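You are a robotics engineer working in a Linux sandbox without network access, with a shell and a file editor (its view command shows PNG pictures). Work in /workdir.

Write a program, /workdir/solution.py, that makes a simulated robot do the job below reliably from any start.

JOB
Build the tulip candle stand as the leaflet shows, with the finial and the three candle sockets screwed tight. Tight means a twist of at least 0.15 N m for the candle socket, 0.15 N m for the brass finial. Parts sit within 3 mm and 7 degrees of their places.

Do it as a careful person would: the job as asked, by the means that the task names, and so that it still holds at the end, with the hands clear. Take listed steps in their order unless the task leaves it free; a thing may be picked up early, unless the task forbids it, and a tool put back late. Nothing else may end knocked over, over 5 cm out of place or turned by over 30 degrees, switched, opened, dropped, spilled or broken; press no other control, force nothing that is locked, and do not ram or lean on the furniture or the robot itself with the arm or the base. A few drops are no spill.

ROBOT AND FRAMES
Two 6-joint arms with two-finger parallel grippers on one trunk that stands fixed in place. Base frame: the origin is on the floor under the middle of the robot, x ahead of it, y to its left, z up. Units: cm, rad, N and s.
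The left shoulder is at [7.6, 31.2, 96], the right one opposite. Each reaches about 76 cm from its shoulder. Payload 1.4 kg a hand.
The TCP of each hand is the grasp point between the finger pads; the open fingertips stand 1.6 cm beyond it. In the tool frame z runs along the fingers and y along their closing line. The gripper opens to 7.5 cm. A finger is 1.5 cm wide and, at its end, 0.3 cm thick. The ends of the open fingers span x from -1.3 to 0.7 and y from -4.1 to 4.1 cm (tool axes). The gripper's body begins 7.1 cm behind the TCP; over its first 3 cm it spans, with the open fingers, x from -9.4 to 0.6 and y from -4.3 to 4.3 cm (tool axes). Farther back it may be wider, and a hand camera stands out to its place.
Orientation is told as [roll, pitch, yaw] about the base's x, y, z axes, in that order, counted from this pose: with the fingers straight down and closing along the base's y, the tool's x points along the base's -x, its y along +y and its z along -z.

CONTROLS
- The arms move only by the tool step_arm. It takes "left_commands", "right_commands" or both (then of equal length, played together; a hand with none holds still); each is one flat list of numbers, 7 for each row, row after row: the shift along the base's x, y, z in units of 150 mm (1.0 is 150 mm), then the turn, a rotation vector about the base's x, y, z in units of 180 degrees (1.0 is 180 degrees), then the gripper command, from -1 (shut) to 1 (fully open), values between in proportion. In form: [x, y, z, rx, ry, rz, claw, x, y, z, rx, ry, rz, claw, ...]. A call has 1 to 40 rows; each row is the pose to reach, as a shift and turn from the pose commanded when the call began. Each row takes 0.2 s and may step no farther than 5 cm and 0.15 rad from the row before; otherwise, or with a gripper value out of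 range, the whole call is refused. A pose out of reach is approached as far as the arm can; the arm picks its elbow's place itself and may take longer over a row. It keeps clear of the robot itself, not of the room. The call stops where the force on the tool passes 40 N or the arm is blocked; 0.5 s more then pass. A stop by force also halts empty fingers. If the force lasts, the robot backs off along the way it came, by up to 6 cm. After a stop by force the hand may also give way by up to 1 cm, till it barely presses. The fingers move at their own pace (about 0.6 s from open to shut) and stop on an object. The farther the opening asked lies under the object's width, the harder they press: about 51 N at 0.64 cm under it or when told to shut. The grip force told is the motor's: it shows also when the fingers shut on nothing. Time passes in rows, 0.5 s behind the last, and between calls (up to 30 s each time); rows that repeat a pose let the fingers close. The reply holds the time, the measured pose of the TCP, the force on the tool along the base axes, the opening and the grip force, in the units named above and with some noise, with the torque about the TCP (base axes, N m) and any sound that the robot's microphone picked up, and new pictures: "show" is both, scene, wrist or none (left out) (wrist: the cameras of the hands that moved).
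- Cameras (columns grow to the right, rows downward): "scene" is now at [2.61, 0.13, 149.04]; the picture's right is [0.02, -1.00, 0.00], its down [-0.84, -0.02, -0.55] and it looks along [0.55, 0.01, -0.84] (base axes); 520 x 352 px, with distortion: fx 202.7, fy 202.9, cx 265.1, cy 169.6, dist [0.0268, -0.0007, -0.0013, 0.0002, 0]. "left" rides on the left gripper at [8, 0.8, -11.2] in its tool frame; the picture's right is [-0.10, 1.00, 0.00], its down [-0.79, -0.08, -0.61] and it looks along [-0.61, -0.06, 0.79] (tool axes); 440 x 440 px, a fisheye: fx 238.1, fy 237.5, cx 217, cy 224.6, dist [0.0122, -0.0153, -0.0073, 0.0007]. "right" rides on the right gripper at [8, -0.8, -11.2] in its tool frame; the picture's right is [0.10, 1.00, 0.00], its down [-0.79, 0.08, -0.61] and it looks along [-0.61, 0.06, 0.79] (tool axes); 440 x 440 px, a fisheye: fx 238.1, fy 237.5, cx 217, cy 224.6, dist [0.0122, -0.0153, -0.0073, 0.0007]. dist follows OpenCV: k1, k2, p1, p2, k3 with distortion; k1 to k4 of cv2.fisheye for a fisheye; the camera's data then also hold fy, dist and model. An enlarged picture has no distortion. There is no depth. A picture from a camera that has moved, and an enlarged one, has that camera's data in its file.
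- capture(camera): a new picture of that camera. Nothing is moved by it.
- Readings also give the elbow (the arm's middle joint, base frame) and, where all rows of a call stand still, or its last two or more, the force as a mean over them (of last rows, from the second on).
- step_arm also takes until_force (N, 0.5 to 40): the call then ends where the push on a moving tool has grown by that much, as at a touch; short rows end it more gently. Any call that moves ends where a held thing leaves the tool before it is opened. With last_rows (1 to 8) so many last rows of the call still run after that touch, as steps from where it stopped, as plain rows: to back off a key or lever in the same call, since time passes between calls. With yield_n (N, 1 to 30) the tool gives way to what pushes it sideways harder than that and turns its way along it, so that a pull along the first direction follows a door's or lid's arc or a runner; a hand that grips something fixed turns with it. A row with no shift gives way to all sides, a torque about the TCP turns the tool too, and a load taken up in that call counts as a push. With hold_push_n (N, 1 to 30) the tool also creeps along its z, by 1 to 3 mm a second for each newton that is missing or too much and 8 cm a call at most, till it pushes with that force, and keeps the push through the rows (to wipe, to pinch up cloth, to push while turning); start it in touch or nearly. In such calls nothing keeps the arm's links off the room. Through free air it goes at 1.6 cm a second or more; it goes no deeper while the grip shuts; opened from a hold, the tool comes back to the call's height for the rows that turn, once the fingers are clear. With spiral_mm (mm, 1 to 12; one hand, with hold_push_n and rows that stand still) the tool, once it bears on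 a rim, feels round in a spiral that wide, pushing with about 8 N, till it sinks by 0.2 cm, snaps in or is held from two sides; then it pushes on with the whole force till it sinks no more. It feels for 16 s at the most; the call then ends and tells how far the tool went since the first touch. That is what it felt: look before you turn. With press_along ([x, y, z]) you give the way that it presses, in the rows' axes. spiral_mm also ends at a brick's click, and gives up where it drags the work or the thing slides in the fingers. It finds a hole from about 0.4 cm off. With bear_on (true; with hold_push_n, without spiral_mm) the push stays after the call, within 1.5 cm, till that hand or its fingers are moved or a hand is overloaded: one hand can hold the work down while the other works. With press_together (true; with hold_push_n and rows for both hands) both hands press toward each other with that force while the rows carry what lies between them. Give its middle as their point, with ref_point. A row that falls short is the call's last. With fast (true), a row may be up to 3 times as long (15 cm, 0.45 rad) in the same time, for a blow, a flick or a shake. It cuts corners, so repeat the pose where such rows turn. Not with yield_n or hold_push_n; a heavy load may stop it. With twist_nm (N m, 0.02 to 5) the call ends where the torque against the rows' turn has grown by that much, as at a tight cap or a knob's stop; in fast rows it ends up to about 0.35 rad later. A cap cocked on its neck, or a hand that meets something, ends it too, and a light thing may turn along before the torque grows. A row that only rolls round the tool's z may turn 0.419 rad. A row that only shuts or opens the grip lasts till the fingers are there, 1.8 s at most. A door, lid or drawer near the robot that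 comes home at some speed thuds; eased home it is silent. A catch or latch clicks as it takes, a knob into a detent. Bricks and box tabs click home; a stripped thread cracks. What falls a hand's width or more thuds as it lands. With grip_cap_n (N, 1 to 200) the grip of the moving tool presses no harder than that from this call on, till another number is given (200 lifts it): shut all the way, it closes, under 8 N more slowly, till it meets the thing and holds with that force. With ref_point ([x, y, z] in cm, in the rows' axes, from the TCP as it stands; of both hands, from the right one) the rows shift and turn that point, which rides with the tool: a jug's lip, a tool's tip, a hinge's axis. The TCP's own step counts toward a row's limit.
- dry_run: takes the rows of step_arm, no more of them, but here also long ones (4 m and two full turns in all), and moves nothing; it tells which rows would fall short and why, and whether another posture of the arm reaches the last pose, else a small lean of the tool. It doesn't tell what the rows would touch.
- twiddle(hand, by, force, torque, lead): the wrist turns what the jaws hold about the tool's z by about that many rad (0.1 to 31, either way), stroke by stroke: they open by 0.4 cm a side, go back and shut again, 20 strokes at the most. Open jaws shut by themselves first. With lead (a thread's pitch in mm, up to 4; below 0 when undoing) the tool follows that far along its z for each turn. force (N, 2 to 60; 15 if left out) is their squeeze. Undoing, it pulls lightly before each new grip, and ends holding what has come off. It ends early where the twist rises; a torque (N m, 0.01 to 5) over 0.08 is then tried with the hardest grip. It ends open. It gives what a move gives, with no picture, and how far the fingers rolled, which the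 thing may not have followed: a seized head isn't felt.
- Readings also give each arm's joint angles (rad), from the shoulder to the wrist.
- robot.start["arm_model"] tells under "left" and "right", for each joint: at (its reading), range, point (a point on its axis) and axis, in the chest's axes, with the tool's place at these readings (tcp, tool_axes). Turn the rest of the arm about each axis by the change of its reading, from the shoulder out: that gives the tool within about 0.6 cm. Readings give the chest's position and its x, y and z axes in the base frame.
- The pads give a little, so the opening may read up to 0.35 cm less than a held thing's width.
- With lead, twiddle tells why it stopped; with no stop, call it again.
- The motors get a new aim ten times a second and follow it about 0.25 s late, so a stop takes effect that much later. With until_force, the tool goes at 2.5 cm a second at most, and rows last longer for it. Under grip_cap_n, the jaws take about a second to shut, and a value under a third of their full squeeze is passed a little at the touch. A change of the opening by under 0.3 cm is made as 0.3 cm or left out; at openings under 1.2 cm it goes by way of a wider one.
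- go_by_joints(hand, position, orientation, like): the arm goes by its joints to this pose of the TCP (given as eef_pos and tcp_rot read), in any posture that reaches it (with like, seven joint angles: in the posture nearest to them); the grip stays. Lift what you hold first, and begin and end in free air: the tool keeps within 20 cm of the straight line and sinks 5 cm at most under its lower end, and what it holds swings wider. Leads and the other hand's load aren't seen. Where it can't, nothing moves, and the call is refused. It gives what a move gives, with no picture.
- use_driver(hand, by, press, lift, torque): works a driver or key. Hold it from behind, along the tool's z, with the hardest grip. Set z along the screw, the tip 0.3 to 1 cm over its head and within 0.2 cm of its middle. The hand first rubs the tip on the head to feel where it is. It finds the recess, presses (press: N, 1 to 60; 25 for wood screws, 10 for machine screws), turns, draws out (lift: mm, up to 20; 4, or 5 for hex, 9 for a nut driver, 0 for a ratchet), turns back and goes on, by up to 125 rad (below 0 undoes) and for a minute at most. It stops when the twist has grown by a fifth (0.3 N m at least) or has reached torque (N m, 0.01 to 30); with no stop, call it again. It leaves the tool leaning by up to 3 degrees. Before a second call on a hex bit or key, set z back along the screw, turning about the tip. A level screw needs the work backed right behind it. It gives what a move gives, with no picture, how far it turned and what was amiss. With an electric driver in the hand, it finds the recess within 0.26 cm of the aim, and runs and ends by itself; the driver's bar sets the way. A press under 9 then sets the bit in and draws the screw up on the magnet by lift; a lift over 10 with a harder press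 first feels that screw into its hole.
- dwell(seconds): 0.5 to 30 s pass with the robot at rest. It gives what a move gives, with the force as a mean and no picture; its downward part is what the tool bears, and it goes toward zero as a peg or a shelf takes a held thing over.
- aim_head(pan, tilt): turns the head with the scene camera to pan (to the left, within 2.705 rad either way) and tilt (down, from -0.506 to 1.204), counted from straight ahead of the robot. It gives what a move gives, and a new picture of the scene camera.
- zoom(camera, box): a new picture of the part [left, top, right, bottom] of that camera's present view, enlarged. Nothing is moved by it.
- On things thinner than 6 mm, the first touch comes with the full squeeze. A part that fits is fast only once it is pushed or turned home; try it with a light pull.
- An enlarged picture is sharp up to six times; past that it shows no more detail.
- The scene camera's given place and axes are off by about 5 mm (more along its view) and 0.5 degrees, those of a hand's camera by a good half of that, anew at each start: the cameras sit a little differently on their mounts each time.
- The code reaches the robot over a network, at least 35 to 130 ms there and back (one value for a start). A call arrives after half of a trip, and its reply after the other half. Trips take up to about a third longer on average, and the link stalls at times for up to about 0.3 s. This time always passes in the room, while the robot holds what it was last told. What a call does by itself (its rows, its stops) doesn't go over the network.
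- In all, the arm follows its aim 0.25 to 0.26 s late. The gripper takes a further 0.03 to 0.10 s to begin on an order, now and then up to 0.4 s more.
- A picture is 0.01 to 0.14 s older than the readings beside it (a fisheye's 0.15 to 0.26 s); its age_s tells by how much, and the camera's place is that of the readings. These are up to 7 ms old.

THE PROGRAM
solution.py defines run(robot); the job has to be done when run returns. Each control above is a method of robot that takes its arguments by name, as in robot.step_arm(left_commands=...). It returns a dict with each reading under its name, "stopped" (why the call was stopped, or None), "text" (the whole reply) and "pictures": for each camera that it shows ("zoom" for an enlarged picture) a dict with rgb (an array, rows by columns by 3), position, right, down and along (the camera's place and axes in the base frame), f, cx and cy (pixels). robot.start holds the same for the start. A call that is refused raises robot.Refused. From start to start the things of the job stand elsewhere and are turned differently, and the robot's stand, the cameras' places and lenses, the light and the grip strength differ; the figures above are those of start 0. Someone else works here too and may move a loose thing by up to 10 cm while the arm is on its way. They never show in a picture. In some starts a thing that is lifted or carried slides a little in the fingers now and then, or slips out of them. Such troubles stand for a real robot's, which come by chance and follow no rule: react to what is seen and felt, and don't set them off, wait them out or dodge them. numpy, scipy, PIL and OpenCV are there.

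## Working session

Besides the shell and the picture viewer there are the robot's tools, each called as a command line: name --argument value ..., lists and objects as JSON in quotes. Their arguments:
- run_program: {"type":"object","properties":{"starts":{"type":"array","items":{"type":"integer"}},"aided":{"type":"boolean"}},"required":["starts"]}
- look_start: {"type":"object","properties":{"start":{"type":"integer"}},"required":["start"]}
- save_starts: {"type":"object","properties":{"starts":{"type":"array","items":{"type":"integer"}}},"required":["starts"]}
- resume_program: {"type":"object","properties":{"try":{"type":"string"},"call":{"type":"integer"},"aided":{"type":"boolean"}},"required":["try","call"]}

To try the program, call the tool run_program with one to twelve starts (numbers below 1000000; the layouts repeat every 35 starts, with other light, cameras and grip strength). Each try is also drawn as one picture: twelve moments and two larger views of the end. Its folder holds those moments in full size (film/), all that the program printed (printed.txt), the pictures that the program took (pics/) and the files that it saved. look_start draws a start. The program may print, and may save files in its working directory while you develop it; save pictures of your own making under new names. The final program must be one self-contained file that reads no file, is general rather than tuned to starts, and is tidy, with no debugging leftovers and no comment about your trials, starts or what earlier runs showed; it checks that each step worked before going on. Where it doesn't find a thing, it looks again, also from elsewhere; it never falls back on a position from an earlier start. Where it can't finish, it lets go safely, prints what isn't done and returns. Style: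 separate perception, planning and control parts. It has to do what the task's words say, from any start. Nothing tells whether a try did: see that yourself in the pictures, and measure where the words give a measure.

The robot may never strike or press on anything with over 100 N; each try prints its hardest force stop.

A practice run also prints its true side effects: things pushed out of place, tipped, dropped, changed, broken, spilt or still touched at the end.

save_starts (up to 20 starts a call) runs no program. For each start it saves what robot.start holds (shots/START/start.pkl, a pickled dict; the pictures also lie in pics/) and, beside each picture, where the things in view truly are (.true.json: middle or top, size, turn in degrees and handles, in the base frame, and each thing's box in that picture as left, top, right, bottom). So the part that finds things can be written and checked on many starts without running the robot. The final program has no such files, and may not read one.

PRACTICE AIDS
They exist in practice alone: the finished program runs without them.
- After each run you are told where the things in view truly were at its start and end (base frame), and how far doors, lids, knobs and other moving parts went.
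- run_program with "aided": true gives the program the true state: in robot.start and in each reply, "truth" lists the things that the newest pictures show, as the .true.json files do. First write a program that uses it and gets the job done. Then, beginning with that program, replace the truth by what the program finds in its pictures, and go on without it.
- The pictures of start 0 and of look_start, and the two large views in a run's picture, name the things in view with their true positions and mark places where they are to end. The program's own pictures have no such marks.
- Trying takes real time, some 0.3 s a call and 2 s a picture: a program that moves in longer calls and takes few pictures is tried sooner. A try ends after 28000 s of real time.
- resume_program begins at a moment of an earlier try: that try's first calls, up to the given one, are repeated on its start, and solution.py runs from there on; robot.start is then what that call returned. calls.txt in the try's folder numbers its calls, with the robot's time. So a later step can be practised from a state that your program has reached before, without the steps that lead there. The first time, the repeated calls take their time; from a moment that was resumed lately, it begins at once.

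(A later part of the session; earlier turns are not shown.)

```bash
cd /workdir; ls; wc -l src/*; for s in 5 10 14 15; do echo == $s; grep -E "^TRIAL|^STEP branch" runs/020_start$s/log.txt | cut -c1-220; done
```

```text
__pycache__
a1.py
a2.py
a3.py
a4.py
a5.py
a6.py
a7.py
a8.py
base0.py
c1.py
c2.py
calib.pkl
cams.pkl
cams2.pkl
cams3.pkl
dev.py
e1.py
e2.py
e3.py
e4.py
e5.py
ed.py
failed.patch
fr.py
kin.py
lg.sh
lib.py
lint.py
m1.py
m2.py
m3.py
mk.sh
models.py
mont.py
off.py
old
par.json
pics
refit.py
replay.py
runs
shapefit.py
shots
solution.py
src
start0
t1.py
t2.py
t3.py
t4.py
t5.py
t6.py
t7.py
t8.py
t9.py
v
view.py
x1.py
x2.py
x3.py
x4.py
x5.py
x6.py
x7.py
x8.py
xjob.py
   150 src/10_geom.py
   149 src/20_shape.py
   133 src/25_parts.py
   108 src/30_estimate.py
   358 src/35_fit.py
    97 src/37_find.py
   214 src/40_eyes.py
   356 src/50_plan.py
   302 src/60_arm.py
   283 src/70_skills.py
   150 src/80_job.py
  2300 total
== 5
STEP branch1 clock 88 [39.5 -2.5 84.3]
TRIAL 0.08 0.4/0.3/16 0.7/0.5/11 0.6/0.2/4 0.2/0.5/0 seen [ 0.1 -0.3  0.6 -0.2  0.5 -0.1] pivot 0.6
STEP branch2 clock 155 [36.2 -3.  84.4]
TRIAL 0.08 0.7/0.1/18 0.7/-0.3/11 1.0/-0.5/5 1.1/0.2/0 seen [ 0.1  0.   0.2 -0.3  0.2 -0.2] pivot 0.5
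TRIAL 0.0 -0.7/-0.4/19 -0.6/-0.3/18 B 1.3/0.3/18 0.5/-0.1/17 B 1.2/1.1/18 seen [-0.1 -0.1 18.2 -0.5 -0.   0.2] pivot 1.1
TRIAL 0.16 1.5/-0.2/14 1.4/-0.2/11 1.6/-0.5/4 1.4/-0.2/0 seen [ 0.2 -0.2  0.4  0.7  0.3  0. ] pivot 0.9
TRIAL 0.08 0.1/0.3/19 B 1.5/-0.7/19 1.4/0.9/18 1.0/0.8/17 B 1.7/0.1/20 0.7/1.0/18 B 2.0/0.1/20 seen [-0.6 -0.8 19.4  0.2 -0.2 -0.3] pivot 0.6
TRIAL 0.0 0.4/-0.6/18 0.7/-0.7/11 0.2/-0.4/6 0.4/-0.3/1 seen [-0.4 -0.3  1.2 -0.7  0.3  0.2] pivot 1.6
TRIAL 0.16 0.3/0.5/19 B 2.0/0.4/18 2.1/0.8/16 1.9/0.1/11 1.4/0.1/5 1.2/0.3/1 seen [-0.2  0.   0.3 -0.1 -0.2 -0. ] pivot 1.3
TRIAL 0.08 1.5/0.6/17 0.9/0.2/13 1.2/0.1/5 0.8/-0.1/1 seen [-0.2 -0.2  0.6 -0.5 -0.1 -0.2] pivot 1.6
TRIAL 0.0 0.1/-0.2/19 0.5/-0.6/18 B 1.2/-0.5/20 1.3/0.3/12 0.9/-0.1/6 0.7/-0.6/1 seen [-0.2 -0.3  1.3 -0.7 -0.1  0.1] pivot 1.7
TRIAL 0.16 -0.3/-0.6/18 -0.1/0.4/17 B 2.1/-0.1/18 1.4/0.0/11 1.3/0.4/5 0.5/0.6/1 seen [-0.2 -0.2  1.9 -0.5  0.3  0.5] pivot 2.2
STEP branch3 clock 417 [37.2 -0.1 84.6]
TRIAL 0.08 0.2/1.0/17 0.7/1.2/16 B 1.0/0.6/21 1.2/1.6/16 B 1.7/1.4/19 seen [-0.9 -0.9 21.9  1.1  2.2  0.1] pivot 2.2
TRIAL 0.0 0.3/1.9/19 1.8/2.4/16 B 1.7/2.5/16 1.9/2.1/11 1.9/2.5/5 2.0/2.4/-0 seen [-0.2 -0.1  1.2  1.2  1.   0.4] pivot 3.8
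TRIAL 0.16 0.2/0.4/19 B 2.7/1.1/18 2.5/2.0/15 2.0/2.3/12 1.8/2.1/6 1.2/2.2/0 seen [-0.1 -0.3  0.7  0.2  0.1 -0. ] pivot 3.8
TRIAL 0.08 1.2/0.5/19 1.0/1.4/17 B 2.3/2.1/18 2.1/1.8/15 B 2.7/0.9/16 seen [-0.7 -1.  19.2  1.6  2.8  0.5] pivot 7.0
TRIAL 0.0 -0.1/0.5/18 1.5/2.6/13 1.7/3.4/10 B 1.6/1.7/12 1.8/1.6/10 B 1.7/1.4/11 seen [-3.4 -1.8 20.6  5.   8.4  2.4] pivot 16.7
== 10
STEP branch1 clock 134 [44.5  0.3 84.2]
TRIAL 0.08 1.0/0.3/17 0.8/0.7/14 1.1/0.7/7 1.4/0.3/1 seen [ 0.2 -0.2  0.5 -0.5  0.1 -0.6] pivot 0.6
STEP branch2 clock 212 [41.3 -0.6 84.3]
TRIAL 0.08 1.0/0.3/16 0.7/0.4/11 0.9/0.4/6 0.7/0.0/1 seen [-0.1 -0.   0.3 -0.2  0.1 -0.3] pivot 0.2
TRIAL 0.0 -0.7/1.4/19 B 1.5/-0.5/20 1.4/0.9/14 0.6/0.5/11 0.7/0.4/5 0.8/0.5/0 seen [-0.1  0.1  0.2 -0.1  0.1 -0.2] pivot 0.3
TRIAL 0.16 0.4/0.9/19 0.1/0.9/18 B 0.6/0.4/19 1.6/1.4/13 1.1/0.7/6 1.3/0.4/1 seen [-0.1 -0.3  0.5  0.2  0.2 -0. ] pivot 0.6
TRIAL 0.08 0.1/1.1/20 B 1.6/0.5/20 1.3/-0.1/16 1.0/0.8/9 1.4/0.9/3 1.1/0.1/1 seen [ 0.  -0.6  0.3 -0.3 -0.2 -0.2] pivot 0.9
TRIAL 0.0 0.8/0.0/15 0.4/-0.8/11 0.5/-0.3/4 0.4/-0.0/1 seen [ 0.4 -0.1  0.3 -0.2 -0.  -0.2] pivot 0.6
TRIAL 0.16 0.3/0.7/20 B 1.7/0.8/20 1.8/1.0/14 1.2/0.4/11 1.0/0.2/5 1.1/-0.3/1 seen [-0.1 -0.3  0.3  0.2  0.1  0.1] pivot 0.5
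TRIAL 0.08 -0.0/0.6/19 B 1.3/-0.7/21 1.7/0.5/16 1.4/0.0/10 1.4/-0.3/4 1.2/-0.0/1 seen [-0.  -0.4  0.3 -0.1 -0.1  0.1] pivot 0.5
TRIAL 0.0 -0.9/-0.1/19 B 0.9/-0.7/20 0.9/0.6/18 0.2/-0.7/11 0.7/-0.5/5 0.5/-0.2/0 seen [-0.2  0.   0.2 -0.3  0.1  0.1] pivot 0.6
TRIAL 0.16 -0.1/0.1/19 B 1.3/0.2/20 1.1/0.1/18 1.1/-0.1/10 1.3/-0.0/4 0.8/0.0/0 seen [-0.1 -0.   0.3  0.2  0.  -0.1] pivot 0.5
STEP branch3 clock 489 [42.   2.3 84.5]
TRIAL 0.08 0.5/0.8/19 B 1.0/1.7/20 1.1/1.7/15 0.5/1.9/11 0.6/2.1/5 0.3/2.0/1 seen [-0.3 -0.4  0.3  0.2  0.2  0.1] pivot 0.4
TRIAL 0.0 0.5/1.4/19 0.9/1.7/17 B 1.9/1.0/18 1.0/2.5/9 0.7/2.7/4 0.6/2.6/0 seen [-0.3 -0.4  1.4  1.1  1.4  0.7] pivot 1.5
TRIAL 0.16 0.3/-0.0/19 B 2.2/1.2/20 0.5/1.8/18 0.6/1.8/17 B 2.6/1.1/18 1.4/2.0/10 2.2/1.8/4 1.1/1.9/0 seen [-0.2 -0.5  0.9  0.7  1.   0.5] pivot 2.7
TRIAL 0.08 0.8/0.2/19 B 0.3/0.3/20 0.4/0.5/19 0.5/0.9/16 B 1.2/2.2/17 2.6/1.7/8 1.5/2.2/4 1.3/2.3/-0 seen [-0.4 -0.9  1.3  1.3  1.4  1. ] pivot 4.5
TRIAL 0.0 0.8/0.6/18 0.9/1.6/14 B 2.6/1.8/13 2.9/1.2/12 1.8/2.6/5 1.8/2.5/1 seen [-0.7 -1.   5.1  1.6  2.9  1.3] pivot 8.0
TRIAL 0.16 1.5/-0.1/19 1.9/0.9/14 2.3/1.7/5 2.2/1.5/5 B 3.2/0.9/5 2.5/1.4/4 B 3.6/0.6/5 seen [-0.5  0.1  9.1  1.5  4.1  0.2] pivot 12.0
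TRIAL 0.08 1.3/0.2/19 1.5/1.6/11 1.5/1.8/5 1.2/1.7/1 seen [-0.1  0.3  0.3  0.3  0.2 -0.5] pivot 12.4
== 14
STEP branch1 clock 90 [40.8 -4.8 84.3]
TRIAL 0.08 0.2/0.4/19 0.3/0.4/15 B 0.6/0.2/15 0.8/0.4/12 0.7/0.2/4 0.4/0.8/1 seen [ 0.1 -0.1 -0.4  0.1 -0.3 -0.3] pivot 0.6
STEP branch2 clock 166 [37.9 -5.1 84.4]
TRIAL 0.08 0.3/-0.7/18 0.5/0.3/18 B 2.4/-0.1/20 1.4/0.9/12 1.1/0.4/5 0.6/0.3/0 seen [-0.  -0.4  0.4 -1.1  0.3  0.8] pivot 1.4
TRIAL 0.0 -3.8/1.9/20 B -1.1/0.1/22 -4.0/1.8/20 B 1.2/-0.4/22 seen [-0.1 -0.  21.8  0.2  0.1  0.2] pivot 1.2
TRIAL 0.16 1.1/-0.1/17 1.6/-0.5/10 1.4/-0.2/8 1.7/0.1/0 seen [ 0.3 -0.3  0.4 -0.8  0.1 -0.2] pivot 1.4
TRIAL 0.08 0.8/0.0/18 1.4/-0.9/9 0.8/-0.9/4 1.0/-0.5/-0 seen [-0.2 -0.   0.3 -0.1 -0.1  0.2] pivot 1.5
TRIAL 0.0 1.3/-1.2/14 0.9/-0.8/11 1.1/-0.8/5 0.9/-0.8/1 seen [-0.2 -0.2  0.3 -0.7 -0.2  0.2] pivot 1.7
TRIAL 0.16 0.3/0.2/18 0.9/0.0/17 B 2.9/-0.9/18 1.7/-0.2/10 1.4/0.2/5 1.3/-0.6/-1 seen [-0.1 -0.4  0.3 -0.4  0.3  0.3] pivot 2.2
TRIAL 0.08 0.0/-0.8/19 -1.2/0.3/17 B 0.2/-0.1/19 0.0/0.9/9 -0.3/0.7/5 -0.4/0.5/0 seen [-0.1 -0.8  0.5 -0.8  0.5  1.7] pivot 4.4
TRIAL 0.0 -4.1/1.7/20 B 0.7/0.1/24 1.5/0.4/18 1.4/-0.5/9 1.1/-0.7/4 1.3/-0.7/-0 seen [-0.2  0.1  0.3  0.1 -0.1  0.2] pivot 4.3
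TRIAL 0.16 1.8/-0.1/15 1.6/0.1/11 1.8/0.0/5 1.1/0.1/0 seen [ 0.2 -0.2  0.3 -0.5  0.1 -0. ] pivot 4.8
STEP branch3 clock 445 [39.  -2.4 84.5]
TRIAL 0.08 -0.3/0.4/19 B 2.1/0.7/21 1.2/-2.3/19 B 3.3/-1.0/24 seen [ 1.  -2.8 24.8  0.4  0.8  0. ] pivot 1.0
TRIAL 0.0 -1.6/-1.0/20 B 1.6/-1.2/23 1.1/-0.2/19 1.5/0.3/17 B 0.7/1.3/18 3.6/0.7/11 2.7/1.5/4 2.4/1.3/4 B 2.5/1.4/3 2.5/1.2/3 B 3.4/0.7/3 seen [-0.5 -1.3  6.9  1.5  3.3  1.5] pivot 5.1
TRIAL 0.16 1.6/0.6/18 1.8/0.9/10 2.3/0.5/3 1.8/0.7/1 seen [-0.2 -2.1  0.1  0.3 -0.1  1.9] pivot 5.2
TRIAL 0.08 0.0/-0.4/20 B 2.0/1.6/22 1.2/0.4/19 B 2.5/1.2/20 seen [ 0.4 -5.8 20.5  0.6  0.6  5.7] pivot 5.6
TRIAL 0.0 0.1/1.0/19 B 1.7/1.2/19 1.3/1.1/17 2.0/1.5/11 1.6/1.7/6 1.6/1.5/-0 seen [-0.5 -0.8  1.1  1.   1.2  1.1] pivot 7.4
TRIAL 0.16 1.6/0.7/19 2.3/0.3/12 1.9/1.0/5 1.7/0.6/0 seen [-0.4 -0.5  0.2  0.5  0.   0.4] pivot 7.7
TRIAL 0.08 0.5/0.6/19 1.9/0.9/16 B 0.1/-3.1/20 0.2/-2.7/13 0.1/-2.4/12 B 1.9/-0.5/13 1.5/-0.2/9 B 3.9/-0.2/9 seen [-1.7 -1.1 20.2  3.9  8.9  0.8] pivot 17.6
== 15
STEP branch1 clock 90 [42.2 -0.3 84.1]
TRIAL 0.08 0.9/0.8/19 B 1.6/-0.9/21 0.5/0.7/18 -0.7/0.1/12 -0.2/-0.1/3 0.3/0.0/-1 seen [-0.3 -0.2  0.4  0.   0.2 -0.2] pivot 0.1
STEP branch2 clock 166 [39.3 -0.5 84.2]
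TRIAL 0.08 0.2/0.1/17 0.7/0.1/12 0.8/0.1/5 0.4/0.1/-0 seen [ 0.3  0.4  0.3  0.2  0.2 -0.2] pivot 0.6
TRIAL 0.0 -0.2/0.3/16 -0.7/-0.3/12 -0.1/-0.2/6 0.2/0.4/1 seen [0.2 0.1 1.1 0.3 0.1 0.2] pivot 0.5
TRIAL 0.16 0.4/1.7/19 B 2.0/-1.3/20 0.9/0.1/18 -0.4/-0.9/10 0.3/-0.7/6 0.1/-0.5/0 seen [ 0.1 -0.5  1.1 -1.   0.3 -0.1] pivot 0.8
TRIAL 0.08 -0.3/-0.9/18 0.0/-0.3/12 -0.2/0.2/7 -0.1/0.5/1 seen [-0.1 -0.   1.1 -0.1 -0.  -0.1] pivot 0.6
TRIAL 0.0 -1.5/-0.3/18 -0.7/-0.7/12 -0.2/-0.7/6 -0.5/-0.5/0 seen [ 0.1 -0.1  1.4 -0.2  0.   0.1] pivot 0.7
TRIAL 0.16 -0.1/1.4/17 0.3/-0.2/12 0.7/0.3/7 0.2/-0.4/1 seen [ 0.1 -0.6  2.4  0.   0.3  0.3] pivot 0.8
TRIAL 0.08 -0.6/1.0/19 -1.0/0.3/18 B 1.0/0.5/20 0.0/1.3/17 B 1.7/-0.3/19 seen [ 1.1 -1.3 19.3  0.4  0.5  0. ] pivot 1.0
TRIAL 0.0 -0.2/0.1/18 0.1/0.1/11 0.2/0.2/7 0.1/0.2/0 seen [ 0.2 -0.1  0.4 -0.7 -0.1 -0. ] pivot 0.8
TRIAL 0.16 0.5/-0.1/15 0.3/0.1/12 0.5/0.2/6 0.0/-0.9/-0 seen [ 0.1 -0.6  0.4 -0.6  0.  -0.1] pivot 0.9
STEP branch3 clock 437 [40.5  2.2 84.4]
TRIAL 0.08 1.0/-1.6/17 -0.1/-0.3/11 0.9/-1.1/4 -0.2/-0.2/-1 seen [-0.1 -0.1  0.8 -0.2  0.8  0. ] pivot 0.8
TRIAL 0.0 0.9/-1.4/16 1.1/-0.6/14 1.5/-0.7/12 B 2.4/-1.1/12 1.8/-0.7/5 1.3/-0.6/4 B 1.6/-0.6/6 1.4/-0.8/4 B 2.7/-1.4/6 seen [-0.2 -0.1 11.4  0.5  4.4  0.4] pivot 5.5
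TRIAL 0.16 1.3/-1.8/18 1.6/-1.9/9 1.4/-2.0/4 1.1/-1.6/-0 seen [-0.3  0.4  0.9 -0.1  0.9 -0.1] pivot 6.4
TRIAL 0.08 0.8/-1.3/17 1.0/-0.8/14 1.9/-0.8/10 B 2.7/-1.2/11 2.6/-0.9/5 2.5/-1.0/5 B 2.6/-1.0/5 2.7/-1.0/4 B 3.4/-1.4/4 seen [-0.3 -3.5 13.5  1.6  7.8  3.5] pivot 15.2
```

```bash
cd /workdir; cat src/70_skills*; cat x7.py
```

```text
# =====================================================================================
# Control: handling the parts
# =====================================================================================

TIGHT = 0.22


class Hands:
    """What the arms do with the parts, each move checked by the cameras or by feel."""

    def __init__(self, eyes, plan):
        self.eyes, self.plan = eyes, plan
        self.watchers = []

    def go(self, arm, goal, opening=None):
        arm.opening = opening or arm.opening
        arm.follow(self.plan.route(arm, goal))

    def rest(self, arm):
        goal = self.plan.rest_pose(arm)
        if np.linalg.norm(arm.at[:3, 3] - goal[:3, 3]) > 5:
            self.go(arm, goal)

    def withdraw(self, arm, height):
        arm.follow(self.plan.way_up(arm, height))

    def calibrate(self, arm, tray):
        """Learns how an arm's readings and camera are off, by looking at a tray and at the foot."""
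        eyes, foot = self.eyes, self.eyes.foot
        self.go(arm, self.plan.viewpoint(arm, np.r_[tray, 0]), FULL_OPENING)
        eyes.fit([eyes.whole(arm)], [arm, *(part for part in eyes.loose if np.linalg.norm(part.middle[:2] - tray) < 20)])
        for turn, opening in ((30 * DEG, FULL_OPENING), (-30 * DEG, 3.0)):
            self.go(arm, self.plan.viewpoint(arm, foot.at[:3, 3], turn * arm.sign, 35 * DEG, 7), opening)
            if opening == FULL_OPENING:
                foot.loosen(spread(2, 0, 0, 2))
                self.confirm(eyes.fit([eyes.whole(arm)], [arm, foot]), foot)
            self.confirm(eyes.look([arm], (foot.at[:3, 3] + 12 * Z + arm.at[:3, 3]) / 2, 7), foot)

    @staticmethod
    def confirm(fit, part, least=CLEAR):
        if fit.support([part]) < least:
            fit.undo()
            raise Trouble('the %s is not where it was' % part.kind)

    def approach(self, arm, part, goal, lift):
        """Brings the open fingers straight down round a part; goal tells the tool's pose from where the part is seen."""
        kind = part.kind
        centre = lambda: apply(part.at, (3, 0, 11) if kind is FOOT else (kind.middle + kind.grip_point) / 2)
        radius = 1.25 * min(kind.size, 5)
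        self.go(arm, shifted(goal(), lift * Z), kind.opening)
        part.loosen(spread(0.15, 0, 0, 0.1 if kind.round else 1))
        for _ in range(3):
            self.confirm(self.eyes.look([arm], centre() + Z, max(7, radius)), part)
            off = np.linalg.norm(goal()[:2, 3] - arm.at[:2, 3])
            if off > 0.3:
                arm.move(shifted(goal(), lift * Z), 0.5)
            if off < 0.8:
                break
        arm.move(goal(), 0.5)
        if arm.at[2, 3] > goal()[2, 3] + 0.7:
            raise Trouble('the fingers met something on their way to the %s' % kind)
        self.confirm(self.eyes.look([arm], centre(), max(4.5, radius)), part, 0.25)
        arm.settle(goal(), 0 * Z, np.array([1, 1, 0.7, 4, 4, 4]), 0.13)

    def clasp(self, arm, kind, squeeze):
        arm.grip(0, squeeze)
        if not arm.grips(kind):
            arm.grip(0)
        if not arm.grips(kind):
            raise Trouble('the fingers missed the %s' % kind)

    def pick(self, arm, part, tilt, azimuth):
        kind = part.kind
        yaw = lambda: 0.0 if kind.round else azimuth_of(part.at[:3, 0])
        azimuth -= yaw()
        self.rest(self.plan.other(arm))
        self.approach(arm, part, lambda: grasp(kind, part.at, azimuth + yaw(), tilt), kind.lift)
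        self.clasp(arm, kind, kind.squeeze)
        if part.shape is not kind.shape:
            self.eyes.holders.append(part.at[:3, 3])
        if part.seat:
            part.seat.fill(None)
        part.attach(arm, np.r_[0.05, 0.3, 0.05, np.array([2, 1, 2]) * DEG])
        arm.held, part.shape = part, kind.shape
        part.centre_in_hand()
        arm.move(shifted(arm.at, 3 * Z), 0.4)
        self.check_load(arm, self.eyes.look([arm], part.middle, max(4, 1.3 * kind.size)))

    def check_load(self, arm, fit):
        """Makes sure that the held part is seen as it lies in the fingers."""
        part = arm.held
        if not arm.grips(part.kind):
            raise Trouble('the %s has slipped' % part.kind)
        if fit.support([part]) < 0.5 or not part.kind.round:
            fit.retry(part, fit.promising(part, part.big_slips()))
            self.confirm(fit, part, 0.25)

    def inspect(self, part, seat, radius):
        """Looks at a part and at its seat together."""
        kind = part.kind
        mouth, under = apply(seat.at, (0, 0, min(seat.entry, 2.5))), apply(part.at, (min(1, kind.grip_at), 0, min(kind.height / 2, 2)))
        return self.eyes.look(self.watchers, (mouth + under) / 2, max(radius, np.linalg.norm(mouth - under) / 2 + 2.5))

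    def align(self, arm, seat, azimuth, height=None, tolerance=0.06, tries=6):
        part = arm.held
        height = seat.miss(part)[2] if height is None else height
        weights = np.array([1, 1, 0.25, 3.5, 3.5, 0.3 if part.kind.round else 3.5])
        arm.settle(holding_at(part, seat, height, azimuth), part.local[:3, 3], weights, tolerance, tries)

    def line_up(self, arm, seat, azimuth):
        """Brings the held part to just above its seat, with the other hand's camera watching from the side."""
        part, watcher = arm.held, self.plan.other(arm)
        self.rest(watcher)
        self.go(arm, holding_at(part, seat, self.plan.hover(seat), azimuth))
        view = self.plan.watching(watcher, apply(seat.at, (0, 0, min(seat.entry, 4))), arm.camera.at[:3, 3])
        self.watchers = [arm] if view is None else [arm, watcher]
        if view is not None:
            self.go(watcher, view, FULL_OPENING)
        self.eyes.foot.loosen(spread(0.15, 0, 0, 0.7))
        if seat.parent is not self.eyes.foot:
            seat.parent.loosen(spread(0.01, 0.3))
        part.allow_slip(0.15, 3 * DEG)
        fit = self.inspect(part, seat, 7)
        self.confirm(fit, self.eyes.foot, 0.28)
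        self.check_load(arm, fit)
        if np.hypot(*seat.miss(part)[:2]) > 0.4:
            arm.move(holding_at(part, seat, seat.miss(part)[2], azimuth), 0.4)
        arm.move(holding_at(part, seat, seat.entry + 1.1, azimuth), 0.5)
        self.poise(arm, seat, azimuth)

    def poise(self, arm, seat, azimuth):
        """Sets the held part exactly over its seat."""
        part = arm.held
        arm.move(holding_at(part, seat, seat.entry + 0.45, azimuth), 0.3)
        part.allow_slip(0.05, DEG)
        self.check_load(arm, self.inspect(part, seat, 4.5))
        self.align(arm, seat, azimuth, seat.entry + 0.3, 0.12 if part.kind is GLASS else 0.06)

    def lower(self, arm, seat, azimuth):
        """Lets the held part down on its seat, or on the first turn of its thread, and presses lightly."""
        part = arm.held
        end = seat.entry - 0.3 if part.kind.screws else 0.0
        stops = (seat.entry - 1.5, 3.3, 2.0) if part.kind is GLASS else (seat.entry - 0.4, seat.entry - 1.1)
        for attempt in range(4):
            for height in [stop for stop in stops if stop > end + 0.4] + [end]:
                arm.move(shifted(arm.at, (height - seat.miss(part)[2]) * Z), 0.25, arm.bearing_force)
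                if seat.miss(part)[2] > height + 0.45:
                    break
                if part.kind is GLASS and height == 3.3:
                    self.check_load(arm, self.inspect(part, seat, 5.5))
                if height > end:
                    self.align(arm, seat, azimuth, None, 0.09, 2)
            arm.bear(-2.0 * Z)
            part.allow_slip(0.05, 4 * DEG)
            self.eyes.foot.loosen(spread(0.03, 0, 0, 0.3))
            self.check_load(arm, self.inspect(part, seat, 4.5))
            if seat.miss(part)[2] < end + (0.2 if part.kind.screws else 0.3) and np.hypot(*seat.miss(part)[:2]) < 0.3:
                return
            arm.move(shifted(arm.at, (seat.entry + 0.9 - seat.miss(part)[2]) * Z), 0.3)
            self.poise(arm, seat, azimuth)
        raise Trouble('the %s does not go on its place' % part.kind)

    def let_go(self, arm, seat):
        part = arm.held
        arm.bear(0 * Z)
        part.attach(seat.parent, spread(0.05, 1))
        arm.held = None
        seat.fill(part)
        arm.grip(part.kind.opening)

    def check_seated(self, seat):
        """Makes sure that a part that was let go sits where it belongs."""
        part = seat.part
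        last = part.local
        home = seat.local @ upright((0, 0, 0), azimuth_of((inv(seat.local) @ last)[:3, 0]) * part.kind.round)
        part.put(seat.parent, home, spread(0.12, 2, 0.12, 0.1 if part.kind.round else 2))
        self.eyes.foot.loosen(spread(0.05, 0, 0, 0.5))
        fit = self.inspect(part, seat, max(5, 1.4 * part.kind.size))
        if fit.support([part]) < 0.45:
            fit.retry(part, [difference(last, home)])
        if fit.support([part]) < 0.25:
            self.eyes.lose(part)
            raise Trouble('the %s is not to be seen on its place' % part.kind)
        if not seat.holds(part):
            raise Trouble('the %s does not sit right' % part.kind)

    def turn(self, arm, seat, angle):
        """Turns the gripped part clockwise by an angle; tells whether it stayed free, became tight or slid in the grip."""
        axis, start, parts = seat.at[:3, 3], arm.at, math.ceil(angle / (95 * DEG))
        for index in range(parts):
            shares = (index + eased(math.ceil(angle / parts / 0.1) + 1)) / parts
            try:
                arm.follow(arm.track([turned_about(start, axis, -share * angle) for share in shares]), -1.5 * Z, twist_nm=TIGHT)
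            except Stop as stop:
                if arm.grips(seat.kind) and 'force' in str(stop):
                    raise
                return 'tight' if arm.grips(seat.kind) else 'slid'
            if arm.torque[2] > 0.8 * TIGHT:
                return 'slid'
        return 'free'

    def start_thread(self, arm, seat):
        """Turns the held part until its thread has taken; tells whether it now resists a light pull."""
        self.rest(self.plan.other(arm))
        self.watchers = [arm]
        self.turn(arm, seat, self.plan.first_stroke(arm, seat))
        before = arm.at
        arm.bear(2.5 * Z)
        return arm.at[2, 3] - before[2, 3] < 0.4

    def swing(self, arm, seat, azimuth, tilt):
        """Takes the open fingers round a screwed part to another azimuth and tilt."""
        at = pose((*seat.at[:2, 3], seat.part.at[2, 3]))
        now, leaning = attitude(arm.at)
        bearing = self.plan.bearing(arm, at[:3, 3])
        now, azimuth = (bearing + wrap(angle - bearing) for angle in (now, azimuth))
        count = math.ceil(max(abs(azimuth - now), abs(tilt - leaning)) / 0.1) + 3
        arm.follow(arm.track([grasp(seat.kind, at, now + t * (azimuth - now), leaning + t * (tilt - leaning))
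                              for t in eased(count)]))

    def screw(self, arm, seat):
        """Screws a part in, stroke by stroke, until two strokes running end on a twist. The squeeze limits that twist."""
        part, kind = seat.part, seat.kind
        _, tilt, first, angle = self.plan.choose_stroke(arm, seat)
        if tilt is None:
            raise Trouble('there is no room to turn the %s' % kind)
        squeeze, ends = kind.squeeze, ['free']
        for count in range(round(24 * math.pi / angle)):
            if ends[-2:] == ['tight', 'tight']:
                return self.swing(arm, seat, first - angle / 2, max(tilt, 20 * DEG))
            self.swing(arm, seat, first, tilt)
            if count % 3 == 0 or ends[-1] != 'free':
                part.loosen(spread(0.02, 0.3, 0.15, 0))
                self.eyes.foot.loosen(spread(0.08, 0, 0, 0.7))
                self.confirm(self.inspect(part, seat, 5), part, 0.25)
            if ends[-1] == 'slid' or ends[-1] == 'free' and seat.miss(part)[2] < 0.05:
                squeeze += 5
            arm.settle(grasp(kind, pose((*seat.at[:2, 3], part.at[2, 3])), first, tilt), 0 * Z,
                       np.array([1, 1, 0.5, 3, 3, 0.3]), 0.2, 3)
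            self.clasp(arm, kind, squeeze)
            ends.append(self.turn(arm, seat, angle))
            arm.bear(0 * Z)
            arm.grip(kind.opening)
        raise Trouble('the %s does not get tight' % kind)

    def put_down(self, arm):
        """Sets the held part on a free place and lets it go."""
        part, tool = arm.held, self.plan.choose_spot(arm)
        self.go(arm, shifted(tool, 2.5 * Z))
        arm.move(tool, 0.3, arm.bearing_force)
        arm.bear(-2.0 * Z)
        arm.bear(0 * Z)
        part.attach(self.eyes.table, spread(0.3, 2))
        arm.held = None
        arm.grip(part.kind.opening)
        self.withdraw(arm, part.kind.lift)

    def tow(self, arm, tilt, poses):
        """Draws the foot through some poses by the end of a bracket, lifting it just enough to ease it along."""
        foot = self.eyes.foot
        turn = round(wrap(azimuth_of(poses[0][:3, 0]) - azimuth_of(foot.at[:3, 0])) / THIRD) * THIRD
        foot.nominal = foot.nominal @ upright((0, 0, 0), turn)
        self.approach(arm, foot, lambda: grasp(FOOT, foot.at, azimuth_of(foot.at[:3, 0]) + math.pi, tilt), 3.5)
        self.clasp(arm, FOOT, FOOT.squeeze)
        hold = inv(foot.at) @ arm.at
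        try:
            arm.bear(8 * Z)
            for leg in range(3):
                tools = [at @ hold for at in poses[6 * leg:6 * leg + 7]]
                path = [between(a, b, t) for a, b in zip(tools[:-1], tools[1:])
                        for t in np.linspace(0, 1, 1 + math.ceil(np.linalg.norm((a - b)[:3, 3]) / 0.45))[1:]]
                if path:
                    arm.follow(arm.track(path), 8 * Z + 5 * poses[6][:3, 0] * (leg == 1))
        finally:
            at = arm.at @ inv(hold)
            arm.slacken(upright((*at[:2, 3], foot.at[2, 3]), azimuth_of(at[:3, 0])) @ hold)
            at = arm.at @ inv(hold)
            foot.put(self.eyes.table, upright((*at[:2, 3], 0), azimuth_of(at[:3, 0])), spread(0.5, 0.02, 0.01, 3))
            arm.grip(3.5)
        self.withdraw(arm, 4.5)
        self.confirm(self.eyes.look([arm], foot.at[:3, 3] + 10 * Z, 8), foot)
def ease_down(arm, seat, azimuth, heights, lean0):
    part = arm.held; way = (apply(arm.at, -17 * Z) - part.at[:3, 3]) * (1, 1, 0); way = way / max(np.linalg.norm(way), 6); log = []
    w = seat.at[:3, :3].T @ unit(way)
    def move(height, lean):
        arm.move(shifted(holding_at(part, seat, height, azimuth), lean * way), 0.25, arm.bearing_force)
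        m = seat.miss(part) * 10; log.append('%.1f/%.1f/%.0f' % (m[:3] @ w, m[:3] @ np.cross(Z, w), m[2]))
    for height in heights:
        for lean in (lean0, lean0 + 0.1):
            move(height, lean if height > 0 else lean / 2)
            if seat.miss(part)[2] < height + 0.35: break
            log.append('B'); move(seat.miss(part)[2] + 0.1, lean + 0.1)
        else: break
    return ' '.join(log)
_lower = Hands.lower; DONE = set()
def lower_x(self, arm, seat, azimuth):
    part = arm.held; first = part.local
    n = 0 if id(seat) in DONE else 0 if not DONE else 8; DONE.add(id(seat))
    for trial in range(n + 4):
        lean = [0.08, 0.0, 0.16][trial % 3]
        log = ease_down(arm, seat, azimuth, (1.55, 1.05, 0.5, -0.05), lean)
        part.allow_slip(0.05, 4 * DEG); self.eyes.foot.loosen(spread(0.03, 0, 0, 0.3))
        self.check_load(arm, self.inspect(part, seat, 4.5))
        piv = np.linalg.norm(difference(part.local, first)[3:]) / DEG
        print('TRIAL', lean, log, 'seen', F(seat.miss(part) * MM), 'pivot %.1f' % piv)
        if (piv > 8 or trial >= n) and seat.miss(part)[2] < 0.3: return
        if piv > 14 or arm.link.robot.n > 520: raise KeyboardInterrupt
        arm.move(shifted(arm.at, (seat.entry + 0.9 - seat.miss(part)[2]) * Z), 0.3)
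        self.poise(arm, seat, azimuth)
    raise KeyboardInterrupt
Hands.lower = lower_x
STOP_AT = 'disc1'
```

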